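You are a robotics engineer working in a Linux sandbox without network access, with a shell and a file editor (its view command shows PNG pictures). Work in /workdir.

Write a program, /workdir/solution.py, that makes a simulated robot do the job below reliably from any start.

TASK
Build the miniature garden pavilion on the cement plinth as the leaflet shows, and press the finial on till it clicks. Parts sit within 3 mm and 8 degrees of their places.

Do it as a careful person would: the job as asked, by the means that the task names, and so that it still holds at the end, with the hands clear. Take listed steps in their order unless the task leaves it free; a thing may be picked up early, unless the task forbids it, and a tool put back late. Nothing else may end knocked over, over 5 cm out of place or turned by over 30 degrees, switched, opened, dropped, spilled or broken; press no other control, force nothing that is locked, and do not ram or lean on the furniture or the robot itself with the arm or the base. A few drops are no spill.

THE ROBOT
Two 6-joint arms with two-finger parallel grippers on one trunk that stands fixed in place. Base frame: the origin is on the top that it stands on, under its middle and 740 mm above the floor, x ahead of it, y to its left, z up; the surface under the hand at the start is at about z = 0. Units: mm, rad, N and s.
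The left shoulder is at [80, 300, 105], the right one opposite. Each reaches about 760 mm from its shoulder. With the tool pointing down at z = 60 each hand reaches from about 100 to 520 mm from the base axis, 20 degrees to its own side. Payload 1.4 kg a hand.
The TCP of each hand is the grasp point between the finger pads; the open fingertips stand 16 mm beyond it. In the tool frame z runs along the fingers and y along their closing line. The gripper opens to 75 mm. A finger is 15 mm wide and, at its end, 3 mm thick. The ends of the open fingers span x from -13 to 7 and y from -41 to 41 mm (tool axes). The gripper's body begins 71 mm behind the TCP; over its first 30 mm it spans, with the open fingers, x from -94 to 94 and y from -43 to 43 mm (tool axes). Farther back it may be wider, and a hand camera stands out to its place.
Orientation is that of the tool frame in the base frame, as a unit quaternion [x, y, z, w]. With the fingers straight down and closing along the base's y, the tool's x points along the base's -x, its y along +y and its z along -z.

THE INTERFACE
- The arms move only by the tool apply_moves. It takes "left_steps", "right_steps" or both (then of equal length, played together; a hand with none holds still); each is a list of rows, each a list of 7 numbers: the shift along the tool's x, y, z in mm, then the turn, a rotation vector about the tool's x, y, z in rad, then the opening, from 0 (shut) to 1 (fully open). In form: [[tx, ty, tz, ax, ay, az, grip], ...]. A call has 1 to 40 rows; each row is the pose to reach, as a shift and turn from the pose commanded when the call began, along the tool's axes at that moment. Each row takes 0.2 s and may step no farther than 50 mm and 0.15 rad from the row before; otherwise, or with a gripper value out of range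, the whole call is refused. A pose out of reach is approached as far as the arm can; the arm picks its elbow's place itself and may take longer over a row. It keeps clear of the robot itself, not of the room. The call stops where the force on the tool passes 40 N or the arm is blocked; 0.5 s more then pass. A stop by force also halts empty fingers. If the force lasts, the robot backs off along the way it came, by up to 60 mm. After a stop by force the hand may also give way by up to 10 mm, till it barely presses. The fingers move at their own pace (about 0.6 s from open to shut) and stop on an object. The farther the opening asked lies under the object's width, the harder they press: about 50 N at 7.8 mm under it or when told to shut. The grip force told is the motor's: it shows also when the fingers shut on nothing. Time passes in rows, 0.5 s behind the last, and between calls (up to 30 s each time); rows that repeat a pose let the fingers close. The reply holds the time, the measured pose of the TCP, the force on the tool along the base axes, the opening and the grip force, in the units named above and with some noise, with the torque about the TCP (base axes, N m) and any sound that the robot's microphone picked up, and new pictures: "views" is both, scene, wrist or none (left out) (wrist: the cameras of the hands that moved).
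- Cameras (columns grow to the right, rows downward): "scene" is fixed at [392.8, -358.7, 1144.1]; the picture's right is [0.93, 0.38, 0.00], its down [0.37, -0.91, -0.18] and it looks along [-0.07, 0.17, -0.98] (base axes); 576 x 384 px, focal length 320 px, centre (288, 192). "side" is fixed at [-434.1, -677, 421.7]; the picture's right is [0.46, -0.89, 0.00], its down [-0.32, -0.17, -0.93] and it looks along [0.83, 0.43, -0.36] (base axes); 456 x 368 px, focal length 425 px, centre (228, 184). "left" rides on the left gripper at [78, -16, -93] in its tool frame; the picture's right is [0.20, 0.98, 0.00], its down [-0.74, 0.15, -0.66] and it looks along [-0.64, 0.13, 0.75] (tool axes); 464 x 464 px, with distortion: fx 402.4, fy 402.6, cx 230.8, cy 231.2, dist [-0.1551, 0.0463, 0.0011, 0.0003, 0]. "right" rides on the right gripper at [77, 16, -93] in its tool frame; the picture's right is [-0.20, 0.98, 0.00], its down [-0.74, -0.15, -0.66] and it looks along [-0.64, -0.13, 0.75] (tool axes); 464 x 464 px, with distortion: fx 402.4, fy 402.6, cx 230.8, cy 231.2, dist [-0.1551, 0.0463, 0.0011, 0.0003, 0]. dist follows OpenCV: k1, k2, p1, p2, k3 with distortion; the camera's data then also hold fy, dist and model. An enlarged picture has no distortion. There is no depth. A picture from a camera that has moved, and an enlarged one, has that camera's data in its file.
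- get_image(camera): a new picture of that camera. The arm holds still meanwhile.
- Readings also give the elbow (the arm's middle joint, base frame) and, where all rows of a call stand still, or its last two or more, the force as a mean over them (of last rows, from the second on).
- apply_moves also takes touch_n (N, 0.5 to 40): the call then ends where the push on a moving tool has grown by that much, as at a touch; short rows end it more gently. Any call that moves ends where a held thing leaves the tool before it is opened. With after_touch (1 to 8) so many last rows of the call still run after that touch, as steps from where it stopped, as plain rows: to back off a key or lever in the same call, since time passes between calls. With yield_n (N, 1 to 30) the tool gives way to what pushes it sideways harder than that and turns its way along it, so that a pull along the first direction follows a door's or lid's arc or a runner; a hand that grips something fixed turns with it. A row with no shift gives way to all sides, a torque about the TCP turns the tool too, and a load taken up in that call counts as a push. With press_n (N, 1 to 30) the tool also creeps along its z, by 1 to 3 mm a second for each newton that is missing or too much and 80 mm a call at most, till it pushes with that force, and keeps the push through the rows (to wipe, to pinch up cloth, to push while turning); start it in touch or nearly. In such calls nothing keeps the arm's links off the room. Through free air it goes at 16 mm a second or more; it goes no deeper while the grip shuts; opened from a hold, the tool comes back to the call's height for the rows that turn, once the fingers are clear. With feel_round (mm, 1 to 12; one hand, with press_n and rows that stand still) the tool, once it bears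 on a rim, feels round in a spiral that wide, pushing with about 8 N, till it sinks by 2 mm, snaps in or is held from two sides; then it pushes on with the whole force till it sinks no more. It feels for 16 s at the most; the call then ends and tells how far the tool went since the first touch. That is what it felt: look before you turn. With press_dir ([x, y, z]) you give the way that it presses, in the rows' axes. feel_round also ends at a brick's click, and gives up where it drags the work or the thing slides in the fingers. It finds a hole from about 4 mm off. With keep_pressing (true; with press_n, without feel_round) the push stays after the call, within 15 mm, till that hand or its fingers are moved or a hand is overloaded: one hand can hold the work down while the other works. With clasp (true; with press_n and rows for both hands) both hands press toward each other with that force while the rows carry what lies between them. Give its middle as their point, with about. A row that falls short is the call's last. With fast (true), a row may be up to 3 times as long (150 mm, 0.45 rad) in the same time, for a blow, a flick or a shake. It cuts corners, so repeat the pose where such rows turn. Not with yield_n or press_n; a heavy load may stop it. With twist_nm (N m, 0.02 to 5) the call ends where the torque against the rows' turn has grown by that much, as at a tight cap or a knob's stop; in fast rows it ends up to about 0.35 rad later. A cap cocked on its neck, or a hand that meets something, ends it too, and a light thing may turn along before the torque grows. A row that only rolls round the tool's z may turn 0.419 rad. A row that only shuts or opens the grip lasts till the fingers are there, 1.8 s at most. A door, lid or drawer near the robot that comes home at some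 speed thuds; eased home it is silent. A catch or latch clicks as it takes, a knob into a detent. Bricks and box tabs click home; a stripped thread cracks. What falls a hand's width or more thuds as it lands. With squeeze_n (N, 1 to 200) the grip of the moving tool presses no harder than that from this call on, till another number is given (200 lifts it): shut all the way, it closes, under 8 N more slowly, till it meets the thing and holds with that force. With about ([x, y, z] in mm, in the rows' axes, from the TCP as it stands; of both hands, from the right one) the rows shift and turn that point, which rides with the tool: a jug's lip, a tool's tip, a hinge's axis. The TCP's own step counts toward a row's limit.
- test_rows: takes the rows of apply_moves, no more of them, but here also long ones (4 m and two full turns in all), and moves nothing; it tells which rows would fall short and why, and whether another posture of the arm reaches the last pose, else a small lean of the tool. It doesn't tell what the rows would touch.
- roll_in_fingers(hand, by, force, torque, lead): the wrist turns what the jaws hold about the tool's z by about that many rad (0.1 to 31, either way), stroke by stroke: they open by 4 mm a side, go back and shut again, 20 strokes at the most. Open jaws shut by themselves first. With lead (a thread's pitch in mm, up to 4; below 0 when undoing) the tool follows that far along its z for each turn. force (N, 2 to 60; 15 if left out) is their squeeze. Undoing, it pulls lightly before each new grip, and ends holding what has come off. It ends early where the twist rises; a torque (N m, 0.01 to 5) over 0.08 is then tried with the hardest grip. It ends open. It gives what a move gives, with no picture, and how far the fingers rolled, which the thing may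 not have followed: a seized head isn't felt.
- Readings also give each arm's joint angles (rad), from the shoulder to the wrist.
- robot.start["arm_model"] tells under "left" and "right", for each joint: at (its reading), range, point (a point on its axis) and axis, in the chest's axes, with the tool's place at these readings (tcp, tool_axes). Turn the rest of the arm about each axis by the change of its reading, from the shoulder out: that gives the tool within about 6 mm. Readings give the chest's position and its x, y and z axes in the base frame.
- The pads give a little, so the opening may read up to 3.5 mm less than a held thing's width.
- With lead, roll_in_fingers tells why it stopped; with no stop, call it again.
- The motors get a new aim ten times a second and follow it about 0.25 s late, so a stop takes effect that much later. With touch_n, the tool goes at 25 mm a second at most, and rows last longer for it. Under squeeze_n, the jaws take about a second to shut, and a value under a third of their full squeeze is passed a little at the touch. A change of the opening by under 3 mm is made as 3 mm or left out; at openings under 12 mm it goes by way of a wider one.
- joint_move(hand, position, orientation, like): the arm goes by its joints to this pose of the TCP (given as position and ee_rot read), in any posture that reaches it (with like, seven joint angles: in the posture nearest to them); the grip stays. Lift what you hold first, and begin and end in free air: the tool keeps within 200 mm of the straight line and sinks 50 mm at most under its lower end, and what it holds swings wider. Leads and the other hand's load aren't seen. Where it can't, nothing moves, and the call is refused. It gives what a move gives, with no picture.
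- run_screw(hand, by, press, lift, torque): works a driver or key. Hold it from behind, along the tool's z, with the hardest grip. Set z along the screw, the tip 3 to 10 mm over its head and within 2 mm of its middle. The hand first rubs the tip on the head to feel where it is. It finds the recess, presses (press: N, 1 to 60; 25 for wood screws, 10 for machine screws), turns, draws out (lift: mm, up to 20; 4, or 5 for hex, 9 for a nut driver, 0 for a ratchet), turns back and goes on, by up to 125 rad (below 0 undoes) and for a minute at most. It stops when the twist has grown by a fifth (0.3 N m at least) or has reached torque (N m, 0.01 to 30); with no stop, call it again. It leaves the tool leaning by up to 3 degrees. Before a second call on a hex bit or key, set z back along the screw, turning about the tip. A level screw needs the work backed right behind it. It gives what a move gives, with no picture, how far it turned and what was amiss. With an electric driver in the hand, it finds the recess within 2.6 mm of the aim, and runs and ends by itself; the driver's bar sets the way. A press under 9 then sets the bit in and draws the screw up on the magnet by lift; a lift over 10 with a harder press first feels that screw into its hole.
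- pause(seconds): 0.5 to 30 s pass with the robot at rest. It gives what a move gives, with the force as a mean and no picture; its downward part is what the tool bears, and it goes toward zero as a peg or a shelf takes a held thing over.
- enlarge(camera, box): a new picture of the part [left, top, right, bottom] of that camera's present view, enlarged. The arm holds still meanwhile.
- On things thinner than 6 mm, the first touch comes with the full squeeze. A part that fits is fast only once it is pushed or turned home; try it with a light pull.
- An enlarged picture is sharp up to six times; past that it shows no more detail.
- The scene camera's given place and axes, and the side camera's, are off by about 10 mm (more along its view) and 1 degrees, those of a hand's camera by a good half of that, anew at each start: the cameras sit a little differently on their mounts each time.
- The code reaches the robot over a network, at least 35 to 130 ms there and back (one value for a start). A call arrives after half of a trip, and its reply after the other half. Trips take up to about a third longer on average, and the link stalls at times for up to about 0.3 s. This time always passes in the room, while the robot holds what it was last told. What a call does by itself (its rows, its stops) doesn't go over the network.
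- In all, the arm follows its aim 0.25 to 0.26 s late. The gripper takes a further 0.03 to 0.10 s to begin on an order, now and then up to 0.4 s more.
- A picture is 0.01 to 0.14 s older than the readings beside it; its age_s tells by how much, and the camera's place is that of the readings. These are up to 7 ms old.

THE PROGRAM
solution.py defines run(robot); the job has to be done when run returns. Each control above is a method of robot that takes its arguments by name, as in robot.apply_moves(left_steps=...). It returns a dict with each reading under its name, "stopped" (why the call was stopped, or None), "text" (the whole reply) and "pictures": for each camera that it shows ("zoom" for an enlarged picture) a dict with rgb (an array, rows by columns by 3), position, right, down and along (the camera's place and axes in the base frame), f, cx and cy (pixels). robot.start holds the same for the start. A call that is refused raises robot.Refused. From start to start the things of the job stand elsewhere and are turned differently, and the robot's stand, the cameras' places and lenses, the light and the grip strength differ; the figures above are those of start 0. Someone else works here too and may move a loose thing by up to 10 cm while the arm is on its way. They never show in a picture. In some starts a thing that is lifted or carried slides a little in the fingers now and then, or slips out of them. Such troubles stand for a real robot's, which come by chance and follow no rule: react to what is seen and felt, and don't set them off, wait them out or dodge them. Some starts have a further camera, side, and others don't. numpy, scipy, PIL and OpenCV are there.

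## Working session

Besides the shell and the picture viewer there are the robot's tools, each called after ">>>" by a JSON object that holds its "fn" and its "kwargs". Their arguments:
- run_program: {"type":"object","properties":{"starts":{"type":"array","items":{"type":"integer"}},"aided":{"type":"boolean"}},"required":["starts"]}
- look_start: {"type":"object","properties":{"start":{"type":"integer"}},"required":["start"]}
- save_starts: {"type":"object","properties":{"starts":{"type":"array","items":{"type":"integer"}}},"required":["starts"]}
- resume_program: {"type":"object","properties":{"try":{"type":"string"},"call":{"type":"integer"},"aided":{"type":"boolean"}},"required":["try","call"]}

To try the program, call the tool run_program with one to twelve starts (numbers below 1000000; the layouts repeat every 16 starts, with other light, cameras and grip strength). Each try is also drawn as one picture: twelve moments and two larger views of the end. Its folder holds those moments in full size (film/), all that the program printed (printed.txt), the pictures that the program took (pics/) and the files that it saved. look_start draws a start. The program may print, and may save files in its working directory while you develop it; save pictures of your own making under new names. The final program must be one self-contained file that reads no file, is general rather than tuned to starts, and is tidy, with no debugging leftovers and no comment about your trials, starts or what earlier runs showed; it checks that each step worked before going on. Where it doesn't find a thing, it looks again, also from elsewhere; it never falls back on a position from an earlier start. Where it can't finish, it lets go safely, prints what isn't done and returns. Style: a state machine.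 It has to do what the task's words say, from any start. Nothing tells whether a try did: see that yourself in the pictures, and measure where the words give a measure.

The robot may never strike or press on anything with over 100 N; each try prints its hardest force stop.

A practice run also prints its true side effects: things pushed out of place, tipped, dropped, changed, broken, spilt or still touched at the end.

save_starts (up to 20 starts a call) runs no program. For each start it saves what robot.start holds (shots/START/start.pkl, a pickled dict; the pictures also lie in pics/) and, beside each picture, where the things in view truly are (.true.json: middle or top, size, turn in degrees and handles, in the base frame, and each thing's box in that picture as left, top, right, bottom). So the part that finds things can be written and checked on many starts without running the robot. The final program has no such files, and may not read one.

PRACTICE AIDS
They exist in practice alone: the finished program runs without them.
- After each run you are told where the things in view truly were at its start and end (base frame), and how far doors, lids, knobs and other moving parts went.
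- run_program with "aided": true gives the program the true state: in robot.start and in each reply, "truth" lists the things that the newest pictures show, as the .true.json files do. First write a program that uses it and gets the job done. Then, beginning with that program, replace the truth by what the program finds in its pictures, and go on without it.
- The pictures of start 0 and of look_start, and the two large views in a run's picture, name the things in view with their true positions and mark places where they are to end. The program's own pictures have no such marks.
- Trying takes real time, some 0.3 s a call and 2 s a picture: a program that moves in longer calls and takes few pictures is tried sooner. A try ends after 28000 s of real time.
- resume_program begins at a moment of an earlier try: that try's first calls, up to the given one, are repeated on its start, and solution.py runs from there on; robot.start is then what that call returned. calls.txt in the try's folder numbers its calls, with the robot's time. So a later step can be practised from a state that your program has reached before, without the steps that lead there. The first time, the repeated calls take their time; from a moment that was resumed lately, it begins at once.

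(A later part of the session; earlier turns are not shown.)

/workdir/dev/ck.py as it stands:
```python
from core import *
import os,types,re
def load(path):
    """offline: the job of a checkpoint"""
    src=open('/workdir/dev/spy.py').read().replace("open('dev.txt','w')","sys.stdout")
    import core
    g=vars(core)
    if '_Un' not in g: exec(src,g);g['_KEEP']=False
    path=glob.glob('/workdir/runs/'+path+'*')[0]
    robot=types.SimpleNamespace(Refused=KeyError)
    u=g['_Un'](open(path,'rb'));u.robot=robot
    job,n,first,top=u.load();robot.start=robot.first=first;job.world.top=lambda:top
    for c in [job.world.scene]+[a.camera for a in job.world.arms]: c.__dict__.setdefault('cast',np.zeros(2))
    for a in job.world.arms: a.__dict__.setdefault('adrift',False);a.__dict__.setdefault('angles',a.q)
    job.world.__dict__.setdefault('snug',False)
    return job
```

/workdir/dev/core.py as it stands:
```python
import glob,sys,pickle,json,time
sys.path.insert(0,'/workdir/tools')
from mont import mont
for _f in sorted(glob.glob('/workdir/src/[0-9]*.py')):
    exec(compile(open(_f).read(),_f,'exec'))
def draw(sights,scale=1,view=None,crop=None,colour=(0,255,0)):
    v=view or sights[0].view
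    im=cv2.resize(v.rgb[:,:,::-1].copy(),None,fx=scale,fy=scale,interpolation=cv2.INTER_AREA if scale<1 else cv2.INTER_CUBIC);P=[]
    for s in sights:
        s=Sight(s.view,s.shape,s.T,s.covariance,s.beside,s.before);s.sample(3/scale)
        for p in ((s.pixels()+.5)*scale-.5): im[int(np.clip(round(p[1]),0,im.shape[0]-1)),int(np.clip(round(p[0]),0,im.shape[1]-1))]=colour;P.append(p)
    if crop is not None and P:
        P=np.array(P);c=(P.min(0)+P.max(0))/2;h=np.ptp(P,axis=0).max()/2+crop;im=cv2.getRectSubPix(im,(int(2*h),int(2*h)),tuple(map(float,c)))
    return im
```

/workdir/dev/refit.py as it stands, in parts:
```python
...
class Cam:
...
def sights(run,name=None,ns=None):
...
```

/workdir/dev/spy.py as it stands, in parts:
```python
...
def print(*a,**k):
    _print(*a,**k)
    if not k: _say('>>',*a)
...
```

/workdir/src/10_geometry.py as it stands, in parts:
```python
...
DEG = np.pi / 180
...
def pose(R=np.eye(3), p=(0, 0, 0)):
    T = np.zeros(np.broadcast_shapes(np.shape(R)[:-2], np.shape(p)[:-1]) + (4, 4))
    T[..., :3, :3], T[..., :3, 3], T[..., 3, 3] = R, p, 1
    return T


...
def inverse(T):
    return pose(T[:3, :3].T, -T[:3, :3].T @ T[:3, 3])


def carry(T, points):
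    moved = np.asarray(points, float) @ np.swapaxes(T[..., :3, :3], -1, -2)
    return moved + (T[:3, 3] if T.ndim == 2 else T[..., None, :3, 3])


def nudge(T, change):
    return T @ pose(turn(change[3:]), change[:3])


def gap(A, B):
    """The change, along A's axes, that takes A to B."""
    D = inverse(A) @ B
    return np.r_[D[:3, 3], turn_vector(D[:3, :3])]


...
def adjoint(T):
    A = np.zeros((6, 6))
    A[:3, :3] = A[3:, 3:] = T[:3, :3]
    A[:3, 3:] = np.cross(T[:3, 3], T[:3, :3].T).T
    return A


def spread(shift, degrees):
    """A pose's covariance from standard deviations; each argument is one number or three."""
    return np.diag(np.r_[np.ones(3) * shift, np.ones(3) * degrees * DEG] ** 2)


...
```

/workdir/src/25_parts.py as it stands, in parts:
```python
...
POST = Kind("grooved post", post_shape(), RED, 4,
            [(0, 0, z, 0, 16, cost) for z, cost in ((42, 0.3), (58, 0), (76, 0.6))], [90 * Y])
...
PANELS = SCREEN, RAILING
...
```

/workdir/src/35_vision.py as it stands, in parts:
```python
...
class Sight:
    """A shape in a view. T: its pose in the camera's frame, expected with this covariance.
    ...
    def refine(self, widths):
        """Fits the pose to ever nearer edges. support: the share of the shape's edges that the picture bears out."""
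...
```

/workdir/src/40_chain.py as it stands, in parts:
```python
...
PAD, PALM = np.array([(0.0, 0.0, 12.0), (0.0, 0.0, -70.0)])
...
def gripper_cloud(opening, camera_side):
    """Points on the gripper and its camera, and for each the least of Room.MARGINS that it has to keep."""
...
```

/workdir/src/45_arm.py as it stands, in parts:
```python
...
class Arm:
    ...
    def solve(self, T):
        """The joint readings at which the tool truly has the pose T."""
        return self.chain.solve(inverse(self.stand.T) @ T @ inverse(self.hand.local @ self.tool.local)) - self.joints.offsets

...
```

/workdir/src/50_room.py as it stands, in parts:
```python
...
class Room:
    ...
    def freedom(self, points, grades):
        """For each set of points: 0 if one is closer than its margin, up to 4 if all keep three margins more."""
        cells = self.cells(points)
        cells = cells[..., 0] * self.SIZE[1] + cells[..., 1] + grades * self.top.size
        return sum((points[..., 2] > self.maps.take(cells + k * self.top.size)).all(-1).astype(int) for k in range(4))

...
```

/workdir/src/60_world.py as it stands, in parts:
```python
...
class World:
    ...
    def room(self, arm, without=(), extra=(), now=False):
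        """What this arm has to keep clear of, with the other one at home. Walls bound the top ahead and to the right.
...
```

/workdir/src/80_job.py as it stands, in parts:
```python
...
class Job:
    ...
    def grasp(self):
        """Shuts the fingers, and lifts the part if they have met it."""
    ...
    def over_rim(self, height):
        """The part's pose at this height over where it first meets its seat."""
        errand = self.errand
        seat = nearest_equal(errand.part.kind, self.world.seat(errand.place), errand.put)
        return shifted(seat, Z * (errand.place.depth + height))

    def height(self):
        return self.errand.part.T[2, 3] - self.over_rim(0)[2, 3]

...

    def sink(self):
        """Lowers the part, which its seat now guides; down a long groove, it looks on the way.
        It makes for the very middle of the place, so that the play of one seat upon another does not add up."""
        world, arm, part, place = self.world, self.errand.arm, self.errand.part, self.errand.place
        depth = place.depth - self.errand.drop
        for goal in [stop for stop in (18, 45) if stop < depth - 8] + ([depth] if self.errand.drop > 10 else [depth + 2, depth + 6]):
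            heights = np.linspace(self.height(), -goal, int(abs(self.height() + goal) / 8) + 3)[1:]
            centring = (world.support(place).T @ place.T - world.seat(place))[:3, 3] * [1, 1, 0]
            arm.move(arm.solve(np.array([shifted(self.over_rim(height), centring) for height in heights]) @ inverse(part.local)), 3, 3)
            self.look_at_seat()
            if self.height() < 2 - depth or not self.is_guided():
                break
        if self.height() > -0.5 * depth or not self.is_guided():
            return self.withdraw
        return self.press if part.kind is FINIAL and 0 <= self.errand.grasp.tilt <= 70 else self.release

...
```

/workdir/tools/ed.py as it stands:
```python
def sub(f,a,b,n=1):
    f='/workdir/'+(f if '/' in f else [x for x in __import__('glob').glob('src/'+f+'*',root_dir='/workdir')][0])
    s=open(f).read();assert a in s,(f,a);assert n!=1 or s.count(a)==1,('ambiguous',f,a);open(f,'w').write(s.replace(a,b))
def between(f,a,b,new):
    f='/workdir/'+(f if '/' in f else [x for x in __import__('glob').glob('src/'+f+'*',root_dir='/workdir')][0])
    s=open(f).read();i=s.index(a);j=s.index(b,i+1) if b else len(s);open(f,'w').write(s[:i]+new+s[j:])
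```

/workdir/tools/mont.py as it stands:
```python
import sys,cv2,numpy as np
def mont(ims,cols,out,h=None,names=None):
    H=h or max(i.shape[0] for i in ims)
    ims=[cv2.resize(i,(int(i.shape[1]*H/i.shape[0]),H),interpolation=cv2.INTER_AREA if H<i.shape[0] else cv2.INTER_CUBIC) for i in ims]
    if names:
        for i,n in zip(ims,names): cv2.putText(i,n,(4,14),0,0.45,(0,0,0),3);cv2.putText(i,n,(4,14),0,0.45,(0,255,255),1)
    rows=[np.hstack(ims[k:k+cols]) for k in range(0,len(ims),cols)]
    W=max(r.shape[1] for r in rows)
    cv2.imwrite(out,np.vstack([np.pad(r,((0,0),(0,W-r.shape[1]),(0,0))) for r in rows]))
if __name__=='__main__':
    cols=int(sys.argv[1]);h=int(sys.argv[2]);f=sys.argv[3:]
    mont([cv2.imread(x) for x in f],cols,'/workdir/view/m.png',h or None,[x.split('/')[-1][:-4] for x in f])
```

```bash
cd /workdir/dev; cat > t_joint.py <<'EOF'
from refit import *
import sys
Cam.cast=np.zeros(2)
run=sys.argv[1];ns=[int(a) for a in sys.argv[2:]]
S=sights(run,None,set(ns))
rng=np.random.default_rng(0)
for n in ns:
    G=[s for s in S if s.d['n']==n and s.d['name'] in('plinth','grooved post')]
    P=G[0];PT=P.T
    loc=[inverse(PT)@(s.T if s.d['ok'] else s.expected) for s in G]
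    def fit(T):
        for width in (5,3.5,2.5,1.8,1.2,1.2):
            I=np.linalg.inv(spread(6,2));g=I@gap(T,PT);ms=[]
            for s,L in zip(G,loc):
                t=Sight(s.view,s.shape,T@L,spread(1e-3,1e-3),s.beside,s.before);t.refine((width,))
                A=adjoint(inverse(L));I=I+A.T@t.information@A;g=g+A.T@t.pull;ms.append((t.support,len(t.points)))
            T=nudge(T,np.linalg.solve(I,g))
        return sum(m*k for m,k in ms),ms,T
    R=[fit(nudge(PT,rng.normal(size=6)*[2.5,2.5,2.5,.005,.005,.01]*(k>0))) for k in range(25)]
    for e,ms,T in [R[0],max(R,key=lambda r:r[0])]:
        print(n,round(e),[f'{m:.2f}/{k}' for m,k in ms],'top shift',(carry(inverse(PT)@T,Z*110)-Z*110).round(1),(gap(PT,T)[3:]/DEG).round(1))
EOF
python3 t_joint.py 069_start213 290 294 295 301 338 340 345 373 377 2>&1 | head -90
```

```text
290 201 ['0.78/140', '0.27/59', '0.22/53', '0.66/96'] top shift [ 0.3 -0.4  0.6] [ 0.   0.2 -0. ]
290 230 ['0.70/142', '0.42/80', '0.58/58', '0.66/96'] top shift [-0.   5.2 -0.1] [-1.7  0.1 -0.4]
294 229 ['0.76/169', '0.41/82', '0.22/89', '0.69/68'] top shift [-0.3 -0.6 -0.5] [ 0.6 -0.1 -0.4]
294 270 ['0.71/170', '0.30/90', '0.85/88', '0.71/67'] top shift [-0.2  4.8  3.5] [-2.7  0.  -0.3]
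295 212 ['0.75/168', '0.26/87', '0.20/92', '0.65/69'] top shift [-0.1 -0.7 -0.2] [ 0.6  0.  -0.3]
295 251 ['0.68/169', '0.25/109', '0.63/95', '0.68/72'] top shift [ 0.3  4.3 -1.1] [-1.3  0.1 -0. ]
301 223 ['0.75/172', '0.32/87', '0.22/90', '0.70/67'] top shift [ 0.  -0.9 -0. ] [ 0.6  0.1 -0.2]
301 244 ['0.66/168', '0.30/87', '0.70/90', '0.68/65'] top shift [-0.7  5.7  1.5] [-2.9 -0.3 -0.4]
338 146 ['0.53/11', '0.56/53', '0.84/113', '0.19/77'] top shift [ 0.4 -1.3  0.2] [-0.2  0.6 -0.1]
338 172 ['0.00/0', '0.26/59', '0.77/127', '0.69/86'] top shift [-0.5  6.8 -7.4] [-4.5 -0.6  0.5]
340 188 ['0.59/19', '0.74/165', '0.75/54', '0.31/47'] top shift [-0.3  0.4  0.1] [ 0.  -0.3  0.2]
340 188 ['0.64/19', '0.73/165', '0.75/55', '0.31/49'] top shift [-0.3  0.9 -0.4] [ 0.  -0.2  0.1]
345 200 ['0.28/21', '0.79/178', '0.82/40', '0.47/44'] top shift [-0.5  0.7 -0.1] [-0.3 -0.6  0.2]
345 204 ['0.25/23', '0.83/174', '0.85/41', '0.42/45'] top shift [-0.2  0.4 -0.1] [-0.1 -0.2  0.1]
373 243 ['0.84/240', '0.48/19', '0.95/18', '0.27/58'] top shift [-0.3 -0.2  0. ] [ 0.1 -0.2 -0.1]
373 278 ['0.81/292', '0.42/13', '0.00/0', '0.55/66'] top shift [-2.6  2.6 -3.7] [-1.7 -1.1  0.2]
377 275 ['0.86/279', '0.33/18', '0.88/17', '0.24/61'] top shift [-0.1 -0.1 -0. ] [ 0.  -0.1 -0.1]
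377 275 ['0.86/279', '0.33/18', '0.88/17', '0.24/61'] top shift [-0.1 -0.1 -0. ] [ 0.  -0.1 -0.1]
```

```bash
cd /workdir; for f in $(grep -l "errand beam frame" runs/0[4-6]*/dev.txt); do echo -n "$(awk '/errand beam frame/{p=1} /The beam frame is in its place/{p=0} p' $f | grep -c 'dip ->'):$(echo $f | sed 's/runs.//; s/_start/-/; s/.dev.txt//') "; done; echo; grep -l "beam frame does not" runs/*/printed.txt; awk '/errand lattice/{p=1} /errand beam frame/{p=0} p' runs/069_start213/dev.txt | grep -v "runup \|picture moved\|grip " | grep -v "plinth m\|holder m" | cut -c1-130 | tail -150
```

```text
1:041-101 1:041-103 1:041-104 1:041-105 1:041-106 1:041-98 1:042-112 1:042-113 1:042-116 1:042-118 0:042-123 1:042-126 1:042-127 1:043-114 1:043-115 1:043-117 1:043-119 1:043-124 1:043-125 1:047-130 1:047-131 1:047-133 1:047-136 1:047-137 1:047-138 1:047-139 1:047-140 1:048-128 1:048-129 1:048-131 1:048-132 1:048-134 1:048-135 1:048-139 1:050-142 1:050-143 1:050-144 1:050-146 1:050-148 1:050-149 1:050-154 1:050-157 1:051-160 1:051-161 1:051-162 1:051-163 1:051-164 1:051-165 1:051-166 1:051-167 1:055-168 1:055-169 1:055-171 1:055-173 1:055-175 1:068-187 1:068-190 1:068-192 1:068-193 1:068-202 1:068-206 1:069-202 1:069-207 1:069-208 1:069-209 1:069-210 1:069-211 1:069-212 21:069-213 
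runs/025_start34/printed.txt
runs/069_start213/printed.txt
 671     v245 grooved post m0.92 n172 s1 (0.2 0.2 -0.0 -0.0 0.0 0.0)
 671     v245 grooved post m0.84 n124 s0 (0.1 -0.0 -0.1 0.0 -0.0 -0.0)
 671     v245 grooved post m0.68 n53 s1 (-0.1 0.0 -0.0 -0.0 -0.0 0.1)
 671     v245 low railing m0.81 n70 s0 (0.0 0.0 -0.0 0.0 -0.0 0.0)
 671   dip ->sink call=785 (-0.6 -0.7 -8.0 0.8 1.2 0.1) F(-0.7 -0.8 0.7) 
 674     v246 grooved post m0.92 n310 s0 (0.1 -0.1 0.1 -0.0 0.0 0.0)
 674     v246 grooved post m0.92 n274 s0 (0.0 -0.0 0.0 -0.0 0.0 -0.0)
 674     v246 grooved post m0.88 n140 s0 (-0.0 -0.0 0.0 -0.0 0.0 0.0)
 674     v246 grooved post m0.96 n56 s0 (0.0 -0.0 -0.0 -0.0 0.0 -0.0)
 674     v246 low railing m0.78 n83 s5 (-0.1 -0.3 0.9 -0.1 0.0 0.0)
 674     v247 grooved post m0.94 n164 s0 (0.1 0.1 0.1 0.0 0.0 0.0)
 674     v247 grooved post m0.83 n114 s0 (-0.0 0.0 -0.0 0.0 -0.0 -0.0)
 675     v247 grooved post m0.66 n83 s2 (-0.2 0.0 0.1 0.0 -0.0 0.1)
 675     v247 low railing m0.78 n55 s0 (-0.0 0.0 -0.0 0.0 -0.0 -0.0)
 678     v248 grooved post m0.93 n312 s0 (0.0 -0.1 0.1 -0.0 0.0 0.0)
 678     v248 grooved post m0.91 n275 s1 (0.0 0.0 0.0 -0.0 0.0 -0.0)
 678     v248 grooved post m0.73 n122 s1 (0.1 0.1 0.0 -0.0 0.0 -0.0)
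 678     v248 grooved post m0.93 n61 s0 (-0.0 -0.0 -0.0 -0.0 0.0 0.0)
 678     v248 low railing m0.75 n56 s0 (-0.0 -0.1 0.0 -0.0 -0.0 -0.0)
 679     v249 grooved post m0.92 n131 s0 (0.1 0.2 -0.0 -0.0 0.0 0.0)
 679     v249 grooved post m0.79 n74 s0 (-0.0 0.1 -0.0 0.0 -0.0 -0.0)
 679     v249 grooved post m0.68 n160 s1 (-0.1 0.1 0.2 0.0 0.0 0.1)
 679     v249 low railing m0.71 n14 s0 (0.0 0.0 -0.0 0.0 -0.0 0.0)
 683     v250 grooved post m0.92 n309 s0 (-0.0 -0.1 0.1 -0.0 0.0 0.0)
 683     v250 grooved post m0.91 n274 s1 (0.0 0.1 0.0 -0.0 0.0 -0.0)
 683     v250 grooved post m0.83 n52 s1 (0.2 0.1 0.0 -0.0 0.0 -0.0)
 683     v250 grooved post m0.94 n62 s0 (-0.1 -0.0 -0.0 -0.0 0.0 0.0)
 683     v250 low railing m0.60 n31 s0 (0.0 0.1 -0.1 0.0 0.0 0.0)
 684     v251 grooved post m0.98 n17 s0 (0.1 0.1 0.0 -0.0 0.0 0.0)
 684     v251 grooved post m0.67 n354 s1 (-0.1 0.2 -0.0 -0.0 0.0 0.1)
 684   sink ->release call=794 (0.2 0.4 -79.9 0.2 0.1 -0.1) F(-0.8 -1.1 5.2) 
 687 [check] t=836 call=797 rss 443
 687     v252 grooved post m0.94 n310 s0 (0.1 -0.1 0.1 -0.0 0.0 -0.0)
 687     v252 grooved post m0.90 n277 s0 (0.0 -0.0 0.1 -0.0 0.0 0.0)
 688     v252 grooved post m0.82 n147 s1 (0.3 0.1 0.0 -0.0 0.0 -0.1)
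 688     v252 grooved post m0.96 n56 s0 (-0.1 0.0 -0.1 -0.0 0.0 0.0)
 688     v252 low railing m0.95 n74 s0 (0.0 -0.1 -0.2 -0.6 -0.1 0.0)
 688     v253 grooved post m0.90 n138 s0 (-0.0 -0.1 0.1 0.0 -0.0 -0.0)
 688     v253 grooved post m0.70 n149 s0 (0.0 -0.2 0.0 0.0 0.0 0.0)
 688     v253 low railing m0.85 n24 s0 (0.0 0.1 0.1 -0.0 -0.1 0.1)
 688 >> The low railing is in its place.
 688   checked (0.1 -0.0 0.0 0.6 0.2 0.2) at (264.4 -126.7 45.8)
 688 [choose] t=836 call=799 rss 443
 697   errand low railing right tilt 40 hold (26.0 0.0 25.0) cost 7.7 drop 0 place (50.0 0.0 30.0)
 697 [pick] t=836 call=830 rss 443
 700     v254 low railing m0.85 n38 s1 (-0.1 1.4 -0.0 -0.1 -0.0 -0.2)
 701     v255 low railing m0.73 n87 s0 (-0.2 -0.1 -0.1 0.0 -0.0 0.0)
 702     v256 low railing m0.63 n109 s1 (0.3 0.1 -0.1 0.2 0.0 0.1)
 704     v257 low railing m0.64 n106 s0 (0.0 0.1 0.0 -0.0 -0.0 0.1)
 705     v258 low railing m0.56 n110 s0 (0.1 0.1 -0.1 0.1 -0.1 0.0)
 706     v259 low railing m0.55 n112 s0 (0.0 -0.0 -0.1 0.0 -0.0 -0.0)
 706   around (-0.7 -0.9 0.7 0.3 -0.2 -0.2) runups 3
 709     v260 low railing m0.81 n125 s6 (-0.3 -0.1 -2.2 -0.2 -0.5 0.1)
 709 [bring] t=870 call=848 rss 443
 711     v261 grooved post m0.62 n34 s3 (1.2 -0.0 -0.2 0.0 -0.1 0.0)
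 712     v261 grooved post m0.79 n57 s1 (0.3 -0.3 -0.3 0.0 -0.0 0.0)
 712     v261 low railing m0.86 n125 s2 (0.6 -0.1 -0.6 -0.1 -0.2 0.0)
 713     v262 grooved post m0.73 n117 s0 (-0.2 -0.0 0.0 0.0 -0.0 0.0)
 713     v262 grooved post m0.88 n120 s0 (-0.0 0.0 0.1 0.0 0.0 0.0)
 713     v262 low railing m0.80 n126 s1 (0.4 -0.1 -0.3 -0.0 -0.0 -0.0)
 717     v264 grooved post m0.92 n271 s0 (0.1 -0.1 0.1 -0.0 0.0 0.0)
 717     v264 grooved post m0.91 n57 s0 (0.0 0.1 0.0 -0.0 0.0 -0.0)
 717     v264 grooved post m0.82 n142 s2 (0.2 0.2 0.0 -0.0 0.0 -0.1)
 717     v264 grooved post m0.92 n228 s0 (-0.0 -0.0 -0.0 -0.0 0.0 0.0)
 717     v264 low railing m0.86 n94 s1 (0.1 -0.2 0.3 0.0 -0.1 -0.0)
 718     v265 grooved post m0.74 n116 s1 (-0.2 -0.0 -0.0 -0.0 -0.0 0.0)
 718     v265 grooved post m0.89 n109 s0 (-0.0 0.0 0.0 0.0 0.0 -0.0)
 718     v265 low railing m0.77 n126 s1 (0.3 -0.0 -0.1 -0.0 0.0 -0.0)
 718   watcher (-98 354 91) own (-32 -93 37)
 720     v266 grooved post m0.92 n271 s2 (0.2 -0.0 0.1 -0.0 0.0 0.0)
 720     v266 grooved post m0.91 n54 s2 (0.0 0.3 -0.0 -0.0 0.0 -0.0)
 720     v266 grooved post m0.79 n141 s5 (0.2 0.3 -0.0 -0.0 0.0 -0.1)
 720     v266 grooved post m0.83 n217 s0 (0.1 -0.0 0.0 -0.0 0.0 0.0)
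 720     v266 low railing m0.78 n84 s4 (0.3 0.2 -0.8 -0.0 -0.0 -0.0)
 721     v267 grooved post m0.71 n173 s2 (0.3 -0.0 -0.0 -0.0 0.0 -0.0)
 721     v267 grooved post m0.89 n181 s0 (0.1 -0.2 -0.1 -0.0 -0.0 0.0)
 721     v267 low railing m0.81 n126 s1 (0.3 0.0 -0.1 -0.0 0.0 0.1)
 723     v268 grooved post m0.91 n276 s1 (0.1 -0.0 0.1 -0.0 0.0 0.0)
 723     v268 grooved post m0.91 n51 s1 (0.0 0.2 -0.0 -0.0 0.0 -0.0)
 723     v268 grooved post m0.81 n141 s4 (0.2 0.2 0.0 -0.0 0.0 -0.0)
 723     v268 grooved post m0.84 n216 s0 (0.1 -0.0 0.0 -0.0 0.0 0.0)
 723     v268 low railing m0.86 n85 s0 (0.1 -0.2 0.0 -0.0 0.0 -0.0)
 724     v269 grooved post m0.76 n172 s0 (0.1 -0.0 0.0 -0.0 -0.0 -0.0)
 724     v269 grooved post m0.91 n181 s0 (0.0 -0.1 -0.1 -0.0 -0.0 0.0)
 724     v269 low railing m0.80 n127 s1 (0.2 0.0 -0.1 -0.0 0.0 0.0)
 726     v270 grooved post m0.89 n273 s5 (0.3 0.1 0.1 -0.0 0.0 0.0)
 726     v270 grooved post m0.88 n55 s2 (0.0 0.2 -0.0 -0.0 0.0 -0.0)
 726     v270 grooved post m0.78 n141 s7 (0.2 0.3 -0.0 -0.0 0.0 -0.0)
 727     v270 grooved post m0.84 n216 s1 (0.1 -0.0 0.0 -0.0 0.0 0.0)
 727     v270 low railing m0.79 n86 s0 (0.1 0.0 -0.1 -0.0 0.0 -0.1)
 728     v271 grooved post m0.72 n164 s0 (0.1 0.0 0.0 -0.0 -0.0 -0.0)
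 728     v271 grooved post m0.88 n174 s0 (0.1 -0.1 -0.1 -0.0 -0.0 0.0)
 728     v271 low railing m0.82 n126 s1 (0.1 0.0 -0.1 -0.0 -0.0 0.0)
 728   hover ->dip call=865 (-0.1 -0.6 3.1 -0.3 -0.8 -0.1) F(0.3 -1.0 1.9) runups 3 aim (0.0 0.0)
 729     v272 grooved post m0.90 n273 s1 (0.1 0.0 0.0 -0.0 -0.0 0.0)
 729     v272 grooved post m0.88 n59 s1 (0.0 0.2 -0.0 -0.0 0.0 -0.0)
 729     v272 grooved post m0.80 n140 s5 (0.2 0.2 -0.0 -0.0 0.0 -0.0)
 729     v272 grooved post m0.83 n212 s0 (0.0 -0.0 0.0 0.0 -0.0 0.0)
 730     v272 low railing m0.79 n71 s2 (-0.4 0.4 0.1 -0.0 0.0 0.0)
 730     v273 grooved post m0.72 n191 s1 (0.1 -0.1 0.1 0.0 -0.0 -0.1)
 730     v273 grooved post m0.90 n181 s1 (-0.0 0.2 0.1 -0.0 -0.0 -0.0)
 731     v273 low railing m0.84 n127 s1 (0.2 0.0 -0.1 -0.0 -0.0 0.0)
 731   dip ->sink call=868 (-0.1 -0.9 -5.6 0.3 1.5 0.2) F(-0.7 0.6 0.7) 
 733     v274 grooved post m0.91 n272 s0 (0.1 -0.0 0.0 0.0 -0.0 -0.0)
 733     v274 grooved post m0.93 n58 s0 (0.0 0.1 -0.0 -0.0 0.0 -0.0)
 733     v274 grooved post m0.82 n139 s3 (0.1 0.1 -0.0 -0.0 0.0 -0.0)
 733     v274 grooved post m0.86 n195 s0 (0.0 -0.0 0.0 -0.0 0.0 0.0)
 733     v274 low railing m0.71 n54 s4 (-4.9 -1.0 -0.9 -0.2 -1.5 1.9)
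 734     v275 grooved post m0.70 n192 s1 (0.3 -0.1 0.0 0.0 0.0 -0.0)
 734     v275 grooved post m0.91 n158 s0 (0.0 -0.0 -0.0 -0.0 -0.0 -0.0)
 734     v275 grooved post m0.74 n41 s2 (-0.2 0.2 -0.1 -0.1 -0.0 0.1)
 734     v275 low railing m0.58 n113 s6 (-0.5 0.6 0.0 0.2 0.3 -0.9)
 738     v276 grooved post False m0.34 n272 (0.90 0.88)
 738     v276 grooved post m0.94 n60 s0 (0.0 0.1 -0.0 -0.0 0.0 -0.0)
 739     v276 grooved post m0.81 n141 s2 (0.1 0.1 -0.0 -0.0 0.0 -0.0)
 739     v276 grooved post m0.94 n146 s0 (0.0 -0.0 -0.0 -0.0 0.0 0.0)
 739     v276 low railing m0.83 n31 s0 (0.0 -0.2 0.1 -0.1 -0.1 -0.0)
 740     v277 grooved post m0.67 n145 s3 (0.4 -0.1 -0.0 0.0 0.0 -0.0)
 740     v277 grooved post m0.84 n148 s0 (0.0 -0.0 -0.0 0.0 0.0 0.0)
 740     v277 grooved post m0.74 n273 s8 (-0.0 0.8 0.3 -0.1 0.0 0.1)
 740     v277 low railing m0.78 n53 s1 (-0.2 0.1 -0.0 -0.0 -0.0 -0.1)
 746     v278 grooved post False m0.28 n274 (0.90 0.83)
 746     v278 grooved post m0.86 n54 s1 (-0.1 -0.1 0.0 0.0 -0.0 0.0)
 746     v278 grooved post False m0.29 n141 (0.56 0.85)
 746     v278 grooved post m0.46 n73 s0 (0.0 0.0 -0.0 0.0 -0.0 -0.0)
 746     v278 low railing m0.88 n26 s0 (-0.0 -0.1 0.1 0.0 0.1 0.0)
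 747     v279 grooved post m0.67 n72 s0 (-0.0 0.0 0.0 0.0 0.0 -0.0)
 747     v279 grooved post None m0.12 n15 (0.04 1.00)
 747     v279 grooved post False m0.23 n571 (0.49 0.76)
 747     v279 low railing m0.62 n53 s0 (-0.0 -0.0 0.0 -0.1 -0.0 -0.1)
 750     v280 grooved post False m0.28 n272 (0.90 0.89)
 750     v280 grooved post m0.92 n52 s0 (-0.0 -0.0 0.0 0.0 -0.0 0.0)
 750     v280 grooved post False m0.29 n136 (0.52 0.80)
 750     v280 grooved post m0.48 n63 s0 (0.0 -0.0 -0.0 -0.0 0.0 -0.0)
 751     v280 low railing m0.78 n25 s0 (-0.1 -0.3 2.7 -0.4 0.4 0.1)
 752     v281 grooved post m0.61 n67 s0 (0.1 -0.1 0.0 -0.0 0.0 0.0)
 752     v281 grooved post False m0.21 n574 (0.54 0.74)
 752     v281 low railing m0.51 n45 s1 (-0.1 -0.3 -0.4 -0.8 0.7 -0.4)
 752   sink ->release call=880 (-4.2 0.8 -77.1 -0.6 1.8 -0.5) F(-0.9 -7.2 13.8) 
 756 [check] t=927 call=884 rss 443
 756     v282 grooved post False m0.33 n273 (0.90 0.90)
 756     v282 grooved post m0.87 n48 s0 (0.0 0.1 0.0 -0.0 0.0 -0.0)
 756     v282 grooved post False m0.29 n142 (0.56 0.81)
 756     v282 grooved post False m0.32 n211 (0.71 0.87)
 756     v282 low railing m0.85 n58 s1 (0.0 -0.5 0.6 0.3 0.2 0.5)
 757     v283 grooved post None m0.43 n27 (0.06 1.00)
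 757     v283 grooved post m0.85 n46 s0 (-0.2 0.2 0.0 0.0 0.0 -0.0)
 757 >> The low railing is in its place.
 757   checked (-0.2 0.5 0.6 -0.3 -0.2 0.7) at (166.3 -110.2 46.5)
 757 [choose] t=927 call=886 rss 443
```

```bash
cd /workdir; R=runs/069_start213; python3 tools/mont.py 3 520 $R/v272.jpg $R/v274.jpg $R/v276.jpg $R/v278.jpg $R/v280.jpg $R/v282.jpg
```

```text
(no output)
```

View /workdir/view/m.png

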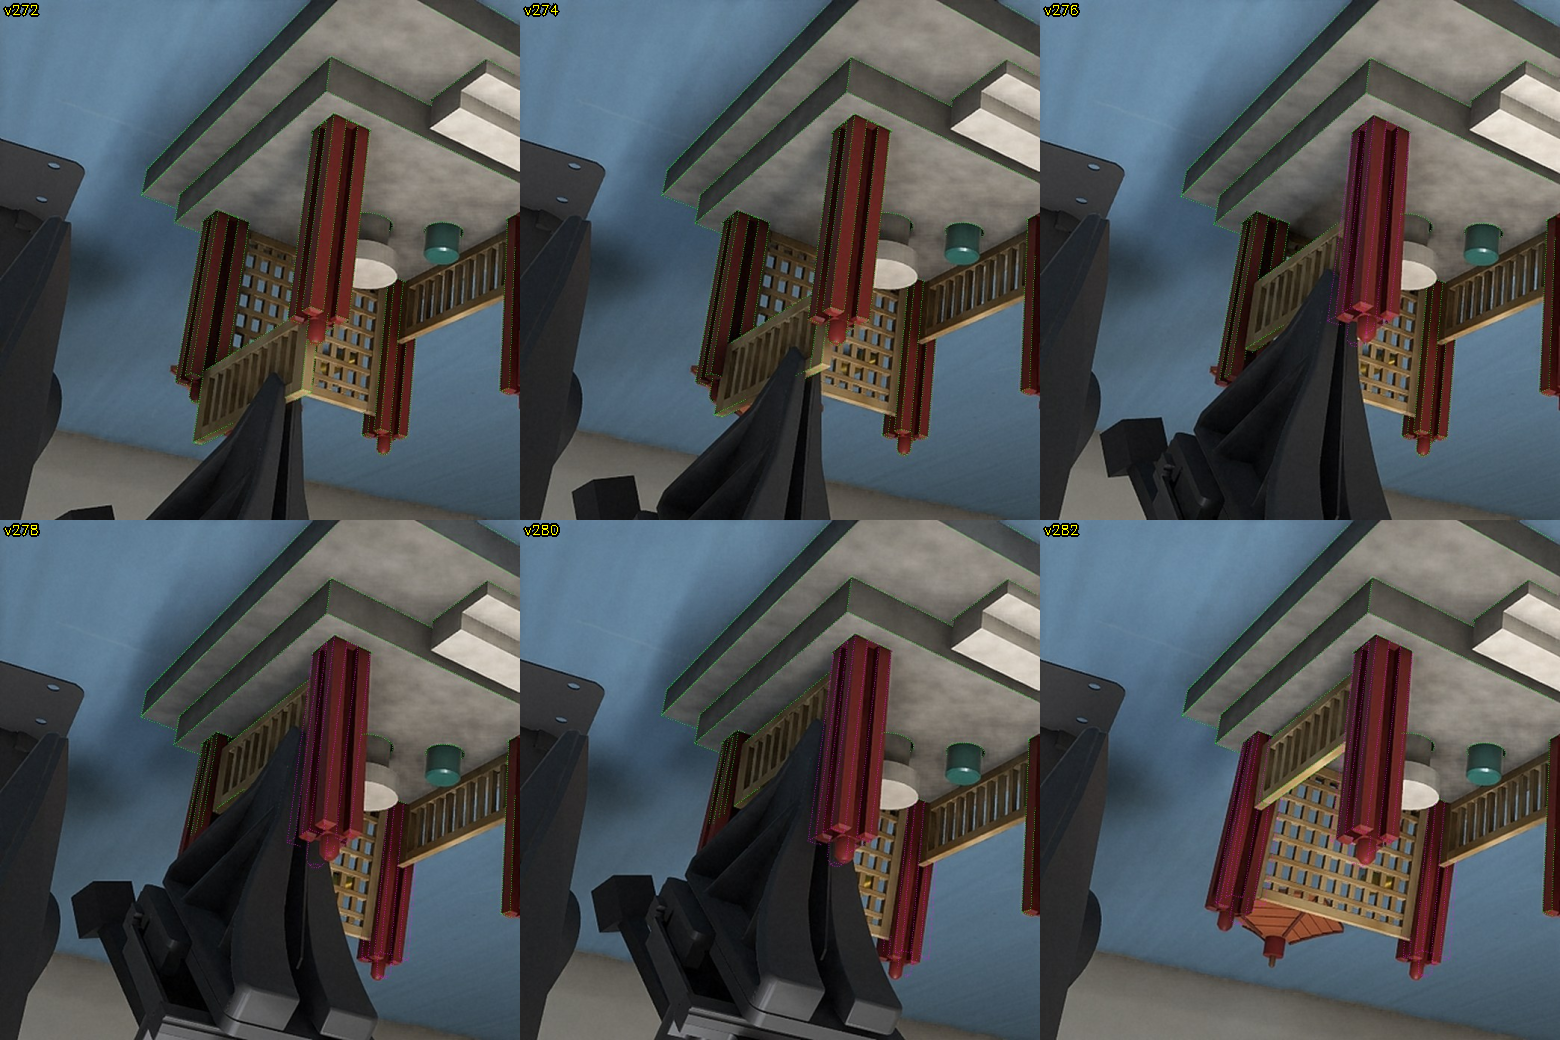

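```bash
cd /workdir; cat src/50_room*; grep -h "errand l\(ow\|att\)" runs/06[89]*/dev.txt | awk '{print $3,$7,$9,$10,$11,$15}' | sort | uniq -c | sort -rn | head -40
```

```text
# ----------------------------------------------------------------------------
# Planning: a height map of what stands on the table, and ways that keep clear of it.
# ----------------------------------------------------------------------------

class Room:
    """bodies: (shape, pose) pairs; bounds: the part of the room that the arms keep to; spheres: the other arm,
    which they keep so far apart from; cramped: by how much each of the clearances may fall short."""
    CELL, ORIGIN, SIZE = 2.0, np.array([-400.0, -1000.0]), (660, 1000)
    MARGINS = np.array([2, 6, 12, 20, 32, 46, 52, 60, 70])
    FLOOR, LINK = -1.0, 5
    COSTS = np.array([np.inf, 3.0, 1.0, 0.25, 0.0])

    def __init__(self, bodies, bounds, spheres, apart):
        self.spheres, self.apart, self.cramped = spheres, apart, np.zeros(3)
        self.top = np.full(self.SIZE, 900.0, np.float32)
        low, high = self.cells(np.array(bounds))
        self.top[low[0]:high[0], low[1]:high[1]] = self.FLOOR
        for shape, T in bodies:
            for corners, faces in zip(shape.solids, shape.faces):
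                self.paint(carry(T, corners), faces @ inverse(T))
        maps, grown, steps = [], self.top, 0
        for margin in self.MARGINS:
            while steps * self.CELL < margin:
                grown = cv2.dilate(grown, cv2.getStructuringElement((cv2.MORPH_RECT, cv2.MORPH_CROSS, cv2.MORPH_CROSS)[steps % 3], (3, 3)))
                steps += 1
            maps.append(grown + (0.75 * margin - 0.5))
        self.maps = np.array(maps, np.float32)

    def cells(self, points):
        return np.clip(((points[..., :2] - self.ORIGIN) / self.CELL + 0.5).astype(int), 0, np.array(self.SIZE) - 1)

    def paint(self, corners, faces):
        low, high = self.cells(corners.min(0)), self.cells(corners.max(0)) + 1
        grid = np.stack(np.mgrid[low[0]:high[0], low[1]:high[1]], -1) * self.CELL + self.ORIGIN
        slope = np.where(np.abs(faces[:, 2]) < 1e-3, 1e-3, faces[:, 2])
        z = -(grid @ faces[:, :2].T + faces[:, 3] - 0.05) / slope
        top, bottom = z[..., slope > 0].min(-1), z[..., slope < 0].max(-1)
        patch = self.top[low[0]:high[0], low[1]:high[1]]
        np.maximum(patch, np.where(top >= bottom, top, self.FLOOR), out=patch)

    def freedom(self, points, grades):
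        """For each set of points: 0 if one is closer than its margin, up to 4 if all keep three margins more."""
        cells = self.cells(points)
        cells = cells[..., 0] * self.SIZE[1] + cells[..., 1] + grades * self.top.size
        return sum((points[..., 2] > self.maps.take(cells + k * self.top.size)).all(-1).astype(int) for k in range(4))

    def headroom(self, points):
        """How far points could sink before one meets something; below 0 if they stick in something."""
        return (points[:, 2] - self.maps[0][tuple(self.cells(points).T)]).min()

    def measure(self, arm, q, opening, load=None):
        """For each posture: its freedom, and its clearances from the arm itself, the other arm and the upright joint's axis."""
        def nearest(points, centres):
            return np.linalg.norm(points[..., None, :] - centres[..., None, :, :], axis=-1).min((-1, -2))

        points, grades = gripper_cloud(round(opening), arm.camera_side)
        if load is not None:
            points, grades = np.vstack([points, load]), np.r_[grades, np.zeros(len(load), int)]
        tools, bones = arm.tool_at(q), arm.bones(q)
        points, palm, camera = [carry(tools, each) for each in (points, PALM[None], arm.told_mount[None, :3, 3] - 25 * Z)]
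        skin, upper_arm = points[..., 5::12, :], np.concatenate([bones[..., :1, :] - 55 * Z, bones[..., :8, :]], -2)
        own = np.min([nearest(palm, upper_arm) - 124, nearest(camera, upper_arm) - 70, nearest(skin, upper_arm) - 50], 0)
        other = np.minimum(nearest(np.concatenate([palm, bones], -2), self.spheres), nearest(np.concatenate([camera, skin], -2), self.spheres) + 40)
        freedom = np.minimum(self.freedom(points, grades), self.freedom(bones[..., 3:, :], self.LINK))
        return freedom, np.stack([own, other - self.apart, arm.chain.outreach(q) - 40], -1)

    def cost(self, arm, q, opening, load=None):
        """What each posture costs for coming near things, the other arm or the arm itself."""
        freedom, clearances = self.measure(arm, q, opening, load)
        return self.COSTS[np.minimum(freedom, np.clip((clearances + self.cramped).min(-1) // 8 + 1, 0, 4).astype(int))]


def rising(arm, tools, straight):
    """Joint paths away from tool poses: straight up, then by the shoulder alone, which is always in reach."""
    column = arm.solve(shifted(tools[..., None, :, :], Z * np.linspace(0, straight, int(straight / 14) + 2)[:, None]))
    lever = np.linalg.norm(tools[..., :2, 3] - arm.chain.base[:2], axis=-1)
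    swing = np.array([10, 22, 36, 52]) / np.maximum(lever[..., None], 250)
    return np.concatenate([column, column[..., -1:, :] - swing[..., None] * np.eye(6)[SHOULDER]], -2)


def approach_costs(arm, room, tools, straight, opening):
    """What it costs to bring the tool down to each of these poses, and away again."""
    paths = rising(arm, tools, straight)
    costs = arm.chain.strain(paths).max(-1)
    for pick in slice(0, 1), slice(1, None):
        open_ = np.isfinite(costs)
        if open_.any():
            costs[open_] += room.cost(arm, paths[open_][:, pick], opening).mean(-1)
    return costs


def route(arm, room, goal, escape=4):
    """A joint path through free air from where the arm is to goal, or None.
    It prefers one that is free even if the arm sags. escape: for how many of its first steps it may be too near to something."""
    def through(*stops):
        stops = [arm.q, *stops, goal]
        legs = [np.linspace(a, b, int(np.abs(b - a).max() / (1.6 * DEG)) + 2)[1:] for a, b in zip(stops, stops[1:])]
        path = np.vstack(legs)
        costs, sagged = room.cost(arm, np.array([path, raised(path, -3)]), arm.opening, arm.load())
        leaving = np.logical_and.accumulate(~np.isfinite(costs)) & (np.arange(len(path)) < escape)
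        return (np.where(leaving, 10, costs) + np.minimum(sagged, 1) + 0.03).sum(), path

    def raised(q, degrees):
        return np.clip(q - np.eye(6)[SHOULDER] * degrees * DEG, *(arm.chain.limits + [0.08, -0.08]).T)

    room.cramped[0] = max(room.cramped[0], 10 - room.measure(arm, goal, arm.opening, arm.load())[1][0])
    tries = [through()]
    for first, last in (5, 5), (12, 12), (22, 22), (35, 35), (10, 35), (35, 10), (55, 55):
        if min(cost for cost, _ in tries) > 0.03 * len(tries[0][1]) + 1.2:
            tries.append(through(raised(arm.q, first), raised(goal, last)))
    random = np.random.default_rng(0)
    if not np.isfinite(min(cost for cost, _ in tries)):
        tries.append(through(raised(arm.q, 10), np.r_[arm.q[0], arm.HOME[1:]], np.r_[goal[0], arm.HOME[1:]], raised(goal, 10)))
    for _ in range(60):
        if not np.isfinite(min(cost for cost, _ in tries)):
            middle = raised((arm.q + goal + arm.HOME) / 3 + random.normal(size=6) * 0.4, 0)
            tries.append(through(raised(arm.q, random.uniform(0, 30)), middle, raised(goal, random.uniform(0, 30))))
    cost, path = min(tries, key=lambda each: each[0])
    return path if np.isfinite(cost) else None


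def viewpoints(arm, room, point, nearest, farthest, count, aslant=False):
    """Postures, as unlike each other as may be, in which the hand's camera looks at a point from well clear of things.
    aslant: more from the side than from above, and with the point anywhere around the picture's middle."""
    random, mount, n = np.random.default_rng(int(arm.reply["t"])), arm.camera.local, 900 if aslant else 300
    bearing = np.arctan2(*(point - arm.chain.base)[1::-1])
    R = tool_axes(bearing + random.uniform(-1, 1, n) * (95 if aslant else 60) * DEG, random.uniform(-10 if aslant else -25, 42, n) * DEG)
    seen = np.c_[random.uniform((-0.3, -0.4), (0.3, 0.15), (n, 2)) * aslant, np.ones(n)] * random.uniform(nearest, farthest, (n, 1))
    tools = pose(R, point - (R @ carry(mount, seen)[..., None])[..., 0])
    postures = arm.solve(tools)
    costs = approach_costs(arm, room, shifted(tools, -Z * 40), 0, FULL_GAP) + arm.chain.strain(postures)
    costs[postures[:, ELBOW] + arm.chain.crook < 25 * DEG] = np.inf
    postures = postures[np.argsort(costs)[:min(np.isfinite(costs).sum(), 8 * count)]]
    chosen = list(postures[:1])
    while 0 < len(chosen) < min(count, len(postures)):
        chosen.append(postures[np.linalg.norm(postures[:, None] - chosen, axis=2).min(1).argmax()])
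    return chosen


class Grasp:
    """A pinch at (x, y, z) across a width, with the hand's heading and tilt in degrees, on a part that
    stands upright or lies in one of its other ways. T: the tool's pose in the part's frame.
    It costs more the more it is tilted, and the nearer the part's foot comes to the edge of the camera's picture."""

    def __init__(self, kind, tilt, x, y, z, heading, width, cost, lying=0):
        R = tool_axes(heading * DEG, tilt * DEG)
        self.T = (inverse(kind.rests[lying]) if lying else np.eye(4)) @ pose(R, np.array([x, y, z]) - R @ PAD)
        foot = PAD - z * R[2] - [79, 0, -94]
        off_centre = 41 + np.arctan2(foot[0], foot[2]) / DEG
        self.tilt, self.width, self.by_edges = tilt, width, kind in PANELS and bool(lying)
        self.cost = cost + (min(abs(tilt - 12), 60) / 40) ** 2 + 3 * (tilt < -40) + np.clip((off_centre - 21) / 6, 0, 1.5) ** 2


@lru_cache(maxsize=None)
def grasps_of(kind):
    return np.array([Grasp(kind, tilt, *hold) for hold in kind.holds for tilt in range(-170, 181, 10)])


BULB_GRASPS = np.array([Grasp(FINIAL, tilt, 0, 0, 18.5, 0, 13, 0) for tilt in range(0, 71, 10)])


def grasp_costs(arm, room, kind, T, grasps, straight, play):
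    """For each of these grasps on a part at T: the cost of its best way in, and the tool's pose for that."""
    tools = kind.equals(T) @ np.array([grasp.T for grasp in grasps]).reshape(-1, 1, 4, 4)
    widths, costs = np.array([grasp.width for grasp in grasps]), np.full(tools.shape[:2], np.inf)
    for width in set(widths):
        some = (widths == width)[:, None] & (tools[..., 2, 2] < 0.3) & (np.abs(tools[..., 2, 1]) < 0.4)
        costs[some] = approach_costs(arm, room, tools[some], straight, min(width + play, FULL_GAP + 3))
    return costs.min(1), tools[np.arange(len(tools)), costs.argmin(1)]
     21 low 20 (0.0 0.0 25.0) 0
      9 lattice 30 (0.0 0.0 58.0) 0
      8 low 40 (26.0 0.0 25.0) 0
      2 lattice 50 (26.0 0.0 58.0) 0
      2 lattice 30 (0.0 0.0 42.0) 0
      1 low 30 (0.0 0.0 25.0) 15
      1 lattice 20 (0.0 0.0 58.0) 0
      1 lattice 20 (0.0 0.0 42.0) 0
```

```bash
cd /workdir; cat > /tmp/e.py <<'EOF'
from ed import *
sub('80','''    def sink(self):
        """Lowers the part, which its seat now guides; down a long groove, it looks on the way.
        It makes for the very middle of the place, so that the play of one seat upon another does not add up."""
        world, arm, part, place = self.world, self.errand.arm, self.errand.part, self.errand.place
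        depth = place.depth - self.errand.drop
        for goal in [stop for stop in (18, 45) if stop < depth - 8] + ([depth] if self.errand.drop > 10 else [depth + 2, depth + 6]):
''','''    def meets_post(self, depth):
        """Whether the fingers would meet a post with their panel at this depth, as they may once it has slid in them."""
        errand, arm = self.errand, self.errand.arm
        points, grades = gripper_cloud(round(errand.grasp.width), arm.camera_side)
        return not self.world.room(arm).freedom(carry(self.over_rim(-depth) @ inverse(errand.part.local), points), grades)

    def sink(self):
        """Lowers the part, which its seat now guides; down a long groove, it looks on the way.
        It makes for the very middle of the place, so that the play of one seat upon another does not add up."""
        world, arm, part, place = self.world, self.errand.arm, self.errand.part, self.errand.place
        depth = place.depth - self.errand.drop
        stops = [stop for stop in (18, 45) if -self.height() < stop < depth - 8]
        for goal in stops + ([depth] if self.errand.drop > 10 else [depth + 2, depth + 6]):
            if depth > 30 and self.meets_post(depth):
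                self.errand.drop += 12
                return self.sink
''')
EOF
PYTHONPATH=tools python3 /tmp/e.py; cd dev; cat > t_meet.py <<'EOF'
from ck import *
for f in sorted(glob.glob('/workdir/runs/06[89]*/ck*_bring.pkl')):
    job=load(f[len('/workdir/runs/'):]);e=job.errand
    if e.part.kind not in PANELS or e.place.on is not POST: continue
    L=e.part.local.copy();out=[]
    for s in (-5,-3,-1.5,0,1.5,3,5):
        e.part.local=L@pose(p=X*s);d=e.place.depth-e.drop
        while d>30 and job.meets_post(d): d-=12
        out.append(round(80-d))
    print(f[14:34],e.part.kind.name,e.grasp.tilt,carry(e.grasp.T,PAD).round(),e.drop,out)
EOF
python3 t_meet.py
```

```text
068_start187/ck0627_ lattice screen 30 [ 0.  0. 58.] 0 [0, 0, 0, 0, 0, 0, 0]
068_start187/ck0689_ low railing 40 [26.  0. 25.] 0 [12, 0, 0, 0, 0, 0, 0]
068_start187/ck0752_ low railing 20 [ 0.  0. 25.] 0 [0, 0, 0, 0, 0, 12, 12]
068_start190/ck0848_ lattice screen 30 [ 0.  0. 58.] 0 [0, 0, 0, 0, 0, 0, 0]
068_start190/ck0926_ low railing 40 [26.  0. 25.] 0 [12, 0, 0, 0, 0, 0, 0]
068_start190/ck1010_ low railing 20 [ 0.  0. 25.] 0 [0, 0, 0, 0, 0, 0, 12]
068_start192/ck0567_ lattice screen 50 [26.  0. 58.] 0 [0, 0, 0, 0, 0, 0, 0]
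068_start192/ck0610_ low railing 20 [ 0.  0. 25.] 0 [0, 0, 0, 0, 0, 0, 0]
068_start192/ck0666_ low railing 20 [ 0.  0. 25.] 0 [0, 0, 0, 0, 0, 0, 12]
068_start193/ck1397_ lattice screen 30 [ 0.  0. 58.] 0 [0, 0, 0, 0, 0, 0, 0]
068_start193/ck1433_ low railing 20 [ 0.  0. 25.] 0 [0, 0, 0, 0, 0, 0, 0]
068_start193/ck1520_ low railing 30 [ 0.  0. 25.] 15 [15, 15, 15, 15, 15, 15, 15]
068_start202/ck1216_ lattice screen 30 [ 0.  0. 58.] 0 [0, 0, 0, 0, 0, 0, 0]
068_start202/ck1394_ low railing 40 [26.  0. 25.] 0 [12, 0, 0, 0, 0, 0, 0]
068_start202/ck1449_ low railing 20 [ 0.  0. 25.] 0 [0, 0, 0, 0, 0, 0, 12]
068_start206/ck0893_ lattice screen 30 [ 0.  0. 58.] 0 [0, 0, 0, 0, 0, 0, 0]
068_start206/ck0978_ low railing 40 [26.  0. 25.] 0 [36, 0, 0, 0, 0, 0, 0]
068_start206/ck1068_ low railing 20 [ 0.  0. 25.] 0 [0, 0, 0, 0, 0, 0, 0]
069_start202/ck0776_ lattice screen 30 [ 0.  0. 58.] 0 [0, 0, 0, 0, 0, 0, 0]
069_start202/ck0863_ low railing 40 [26.  0. 25.] 0 [36, 0, 0, 0, 0, 0, 0]
069_start202/ck0924_ low railing 20 [ 0.  0. 25.] 0 [0, 0, 0, 0, 0, 0, 0]
069_start207/ck0555_ lattice screen 30 [ 0.  0. 42.] 0 [0, 0, 0, 0, 0, 0, 0]
069_start207/ck0603_ low railing 20 [ 0.  0. 25.] 0 [0, 0, 0, 0, 0, 0, 12]
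069_start207/ck0647_ low railing 20 [ 0.  0. 25.] 0 [0, 0, 0, 0, 0, 0, 12]
069_start208/ck0664_ lattice screen 50 [26.  0. 58.] 0 [0, 0, 0, 0, 0, 0, 0]
069_start208/ck0735_ low railing 20 [ 0.  0. 25.] 0 [0, 0, 0, 0, 0, 0, 12]
069_start208/ck0782_ low railing 20 [ 0.  0. 25.] 0 [0, 0, 0, 0, 0, 12, 12]
069_start209/ck0474_ lattice screen 30 [ 0.  0. 58.] 0 [0, 0, 0, 0, 0, 0, 0]
069_start209/ck0516_ low railing 20 [ 0.  0. 25.] 0 [0, 0, 0, 0, 0, 0, 0]
069_start209/ck0565_ low railing 20 [ 0.  0. 25.] 0 [0, 0, 0, 0, 0, 12, 12]
069_start210/ck0572_ lattice screen 20 [ 0.  0. 42.] 0 [0, 0, 0, 0, 0, 0, 0]
069_start210/ck0628_ low railing 20 [ 0.  0. 25.] 0 [0, 0, 0, 0, 0, 0, 12]
069_start210/ck0674_ low railing 20 [ 0.  0. 25.] 0 [0, 0, 0, 0, 0, 12, 12]
069_start211/ck0656_ lattice screen 30 [ 0.  0. 58.] 0 [0, 0, 0, 0, 0, 0, 0]
069_start211/ck0708_ low railing 20 [ 0.  0. 25.] 0 [0, 0, 0, 0, 0, 0, 0]
069_start211/ck0751_ low railing 20 [ 0.  0. 25.] 0 [0, 0, 0, 0, 0, 0, 12]
069_start212/ck0724_ lattice screen 30 [ 0.  0. 58.] 0 [0, 0, 0, 0, 0, 0, 0]
069_start212/ck0775_ low railing 20 [ 0.  0. 25.] 0 [0, 0, 0, 0, 0, 0, 0]
069_start212/ck0824_ low railing 20 [ 0.  0. 25.] 0 [0, 0, 0, 0, 0, 0, 0]
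069_start213/ck0675_ lattice screen 30 [ 0.  0. 42.] 0 [0, 0, 0, 0, 0, 0, 0]
069_start213/ck0765_ low railing 20 [ 0.  0. 25.] 0 [0, 0, 0, 0, 0, 0, 12]
069_start213/ck0848_ low railing 40 [26.  0. 25.] 0 [36, 0, 0, 0, 0, 0, 0]
```

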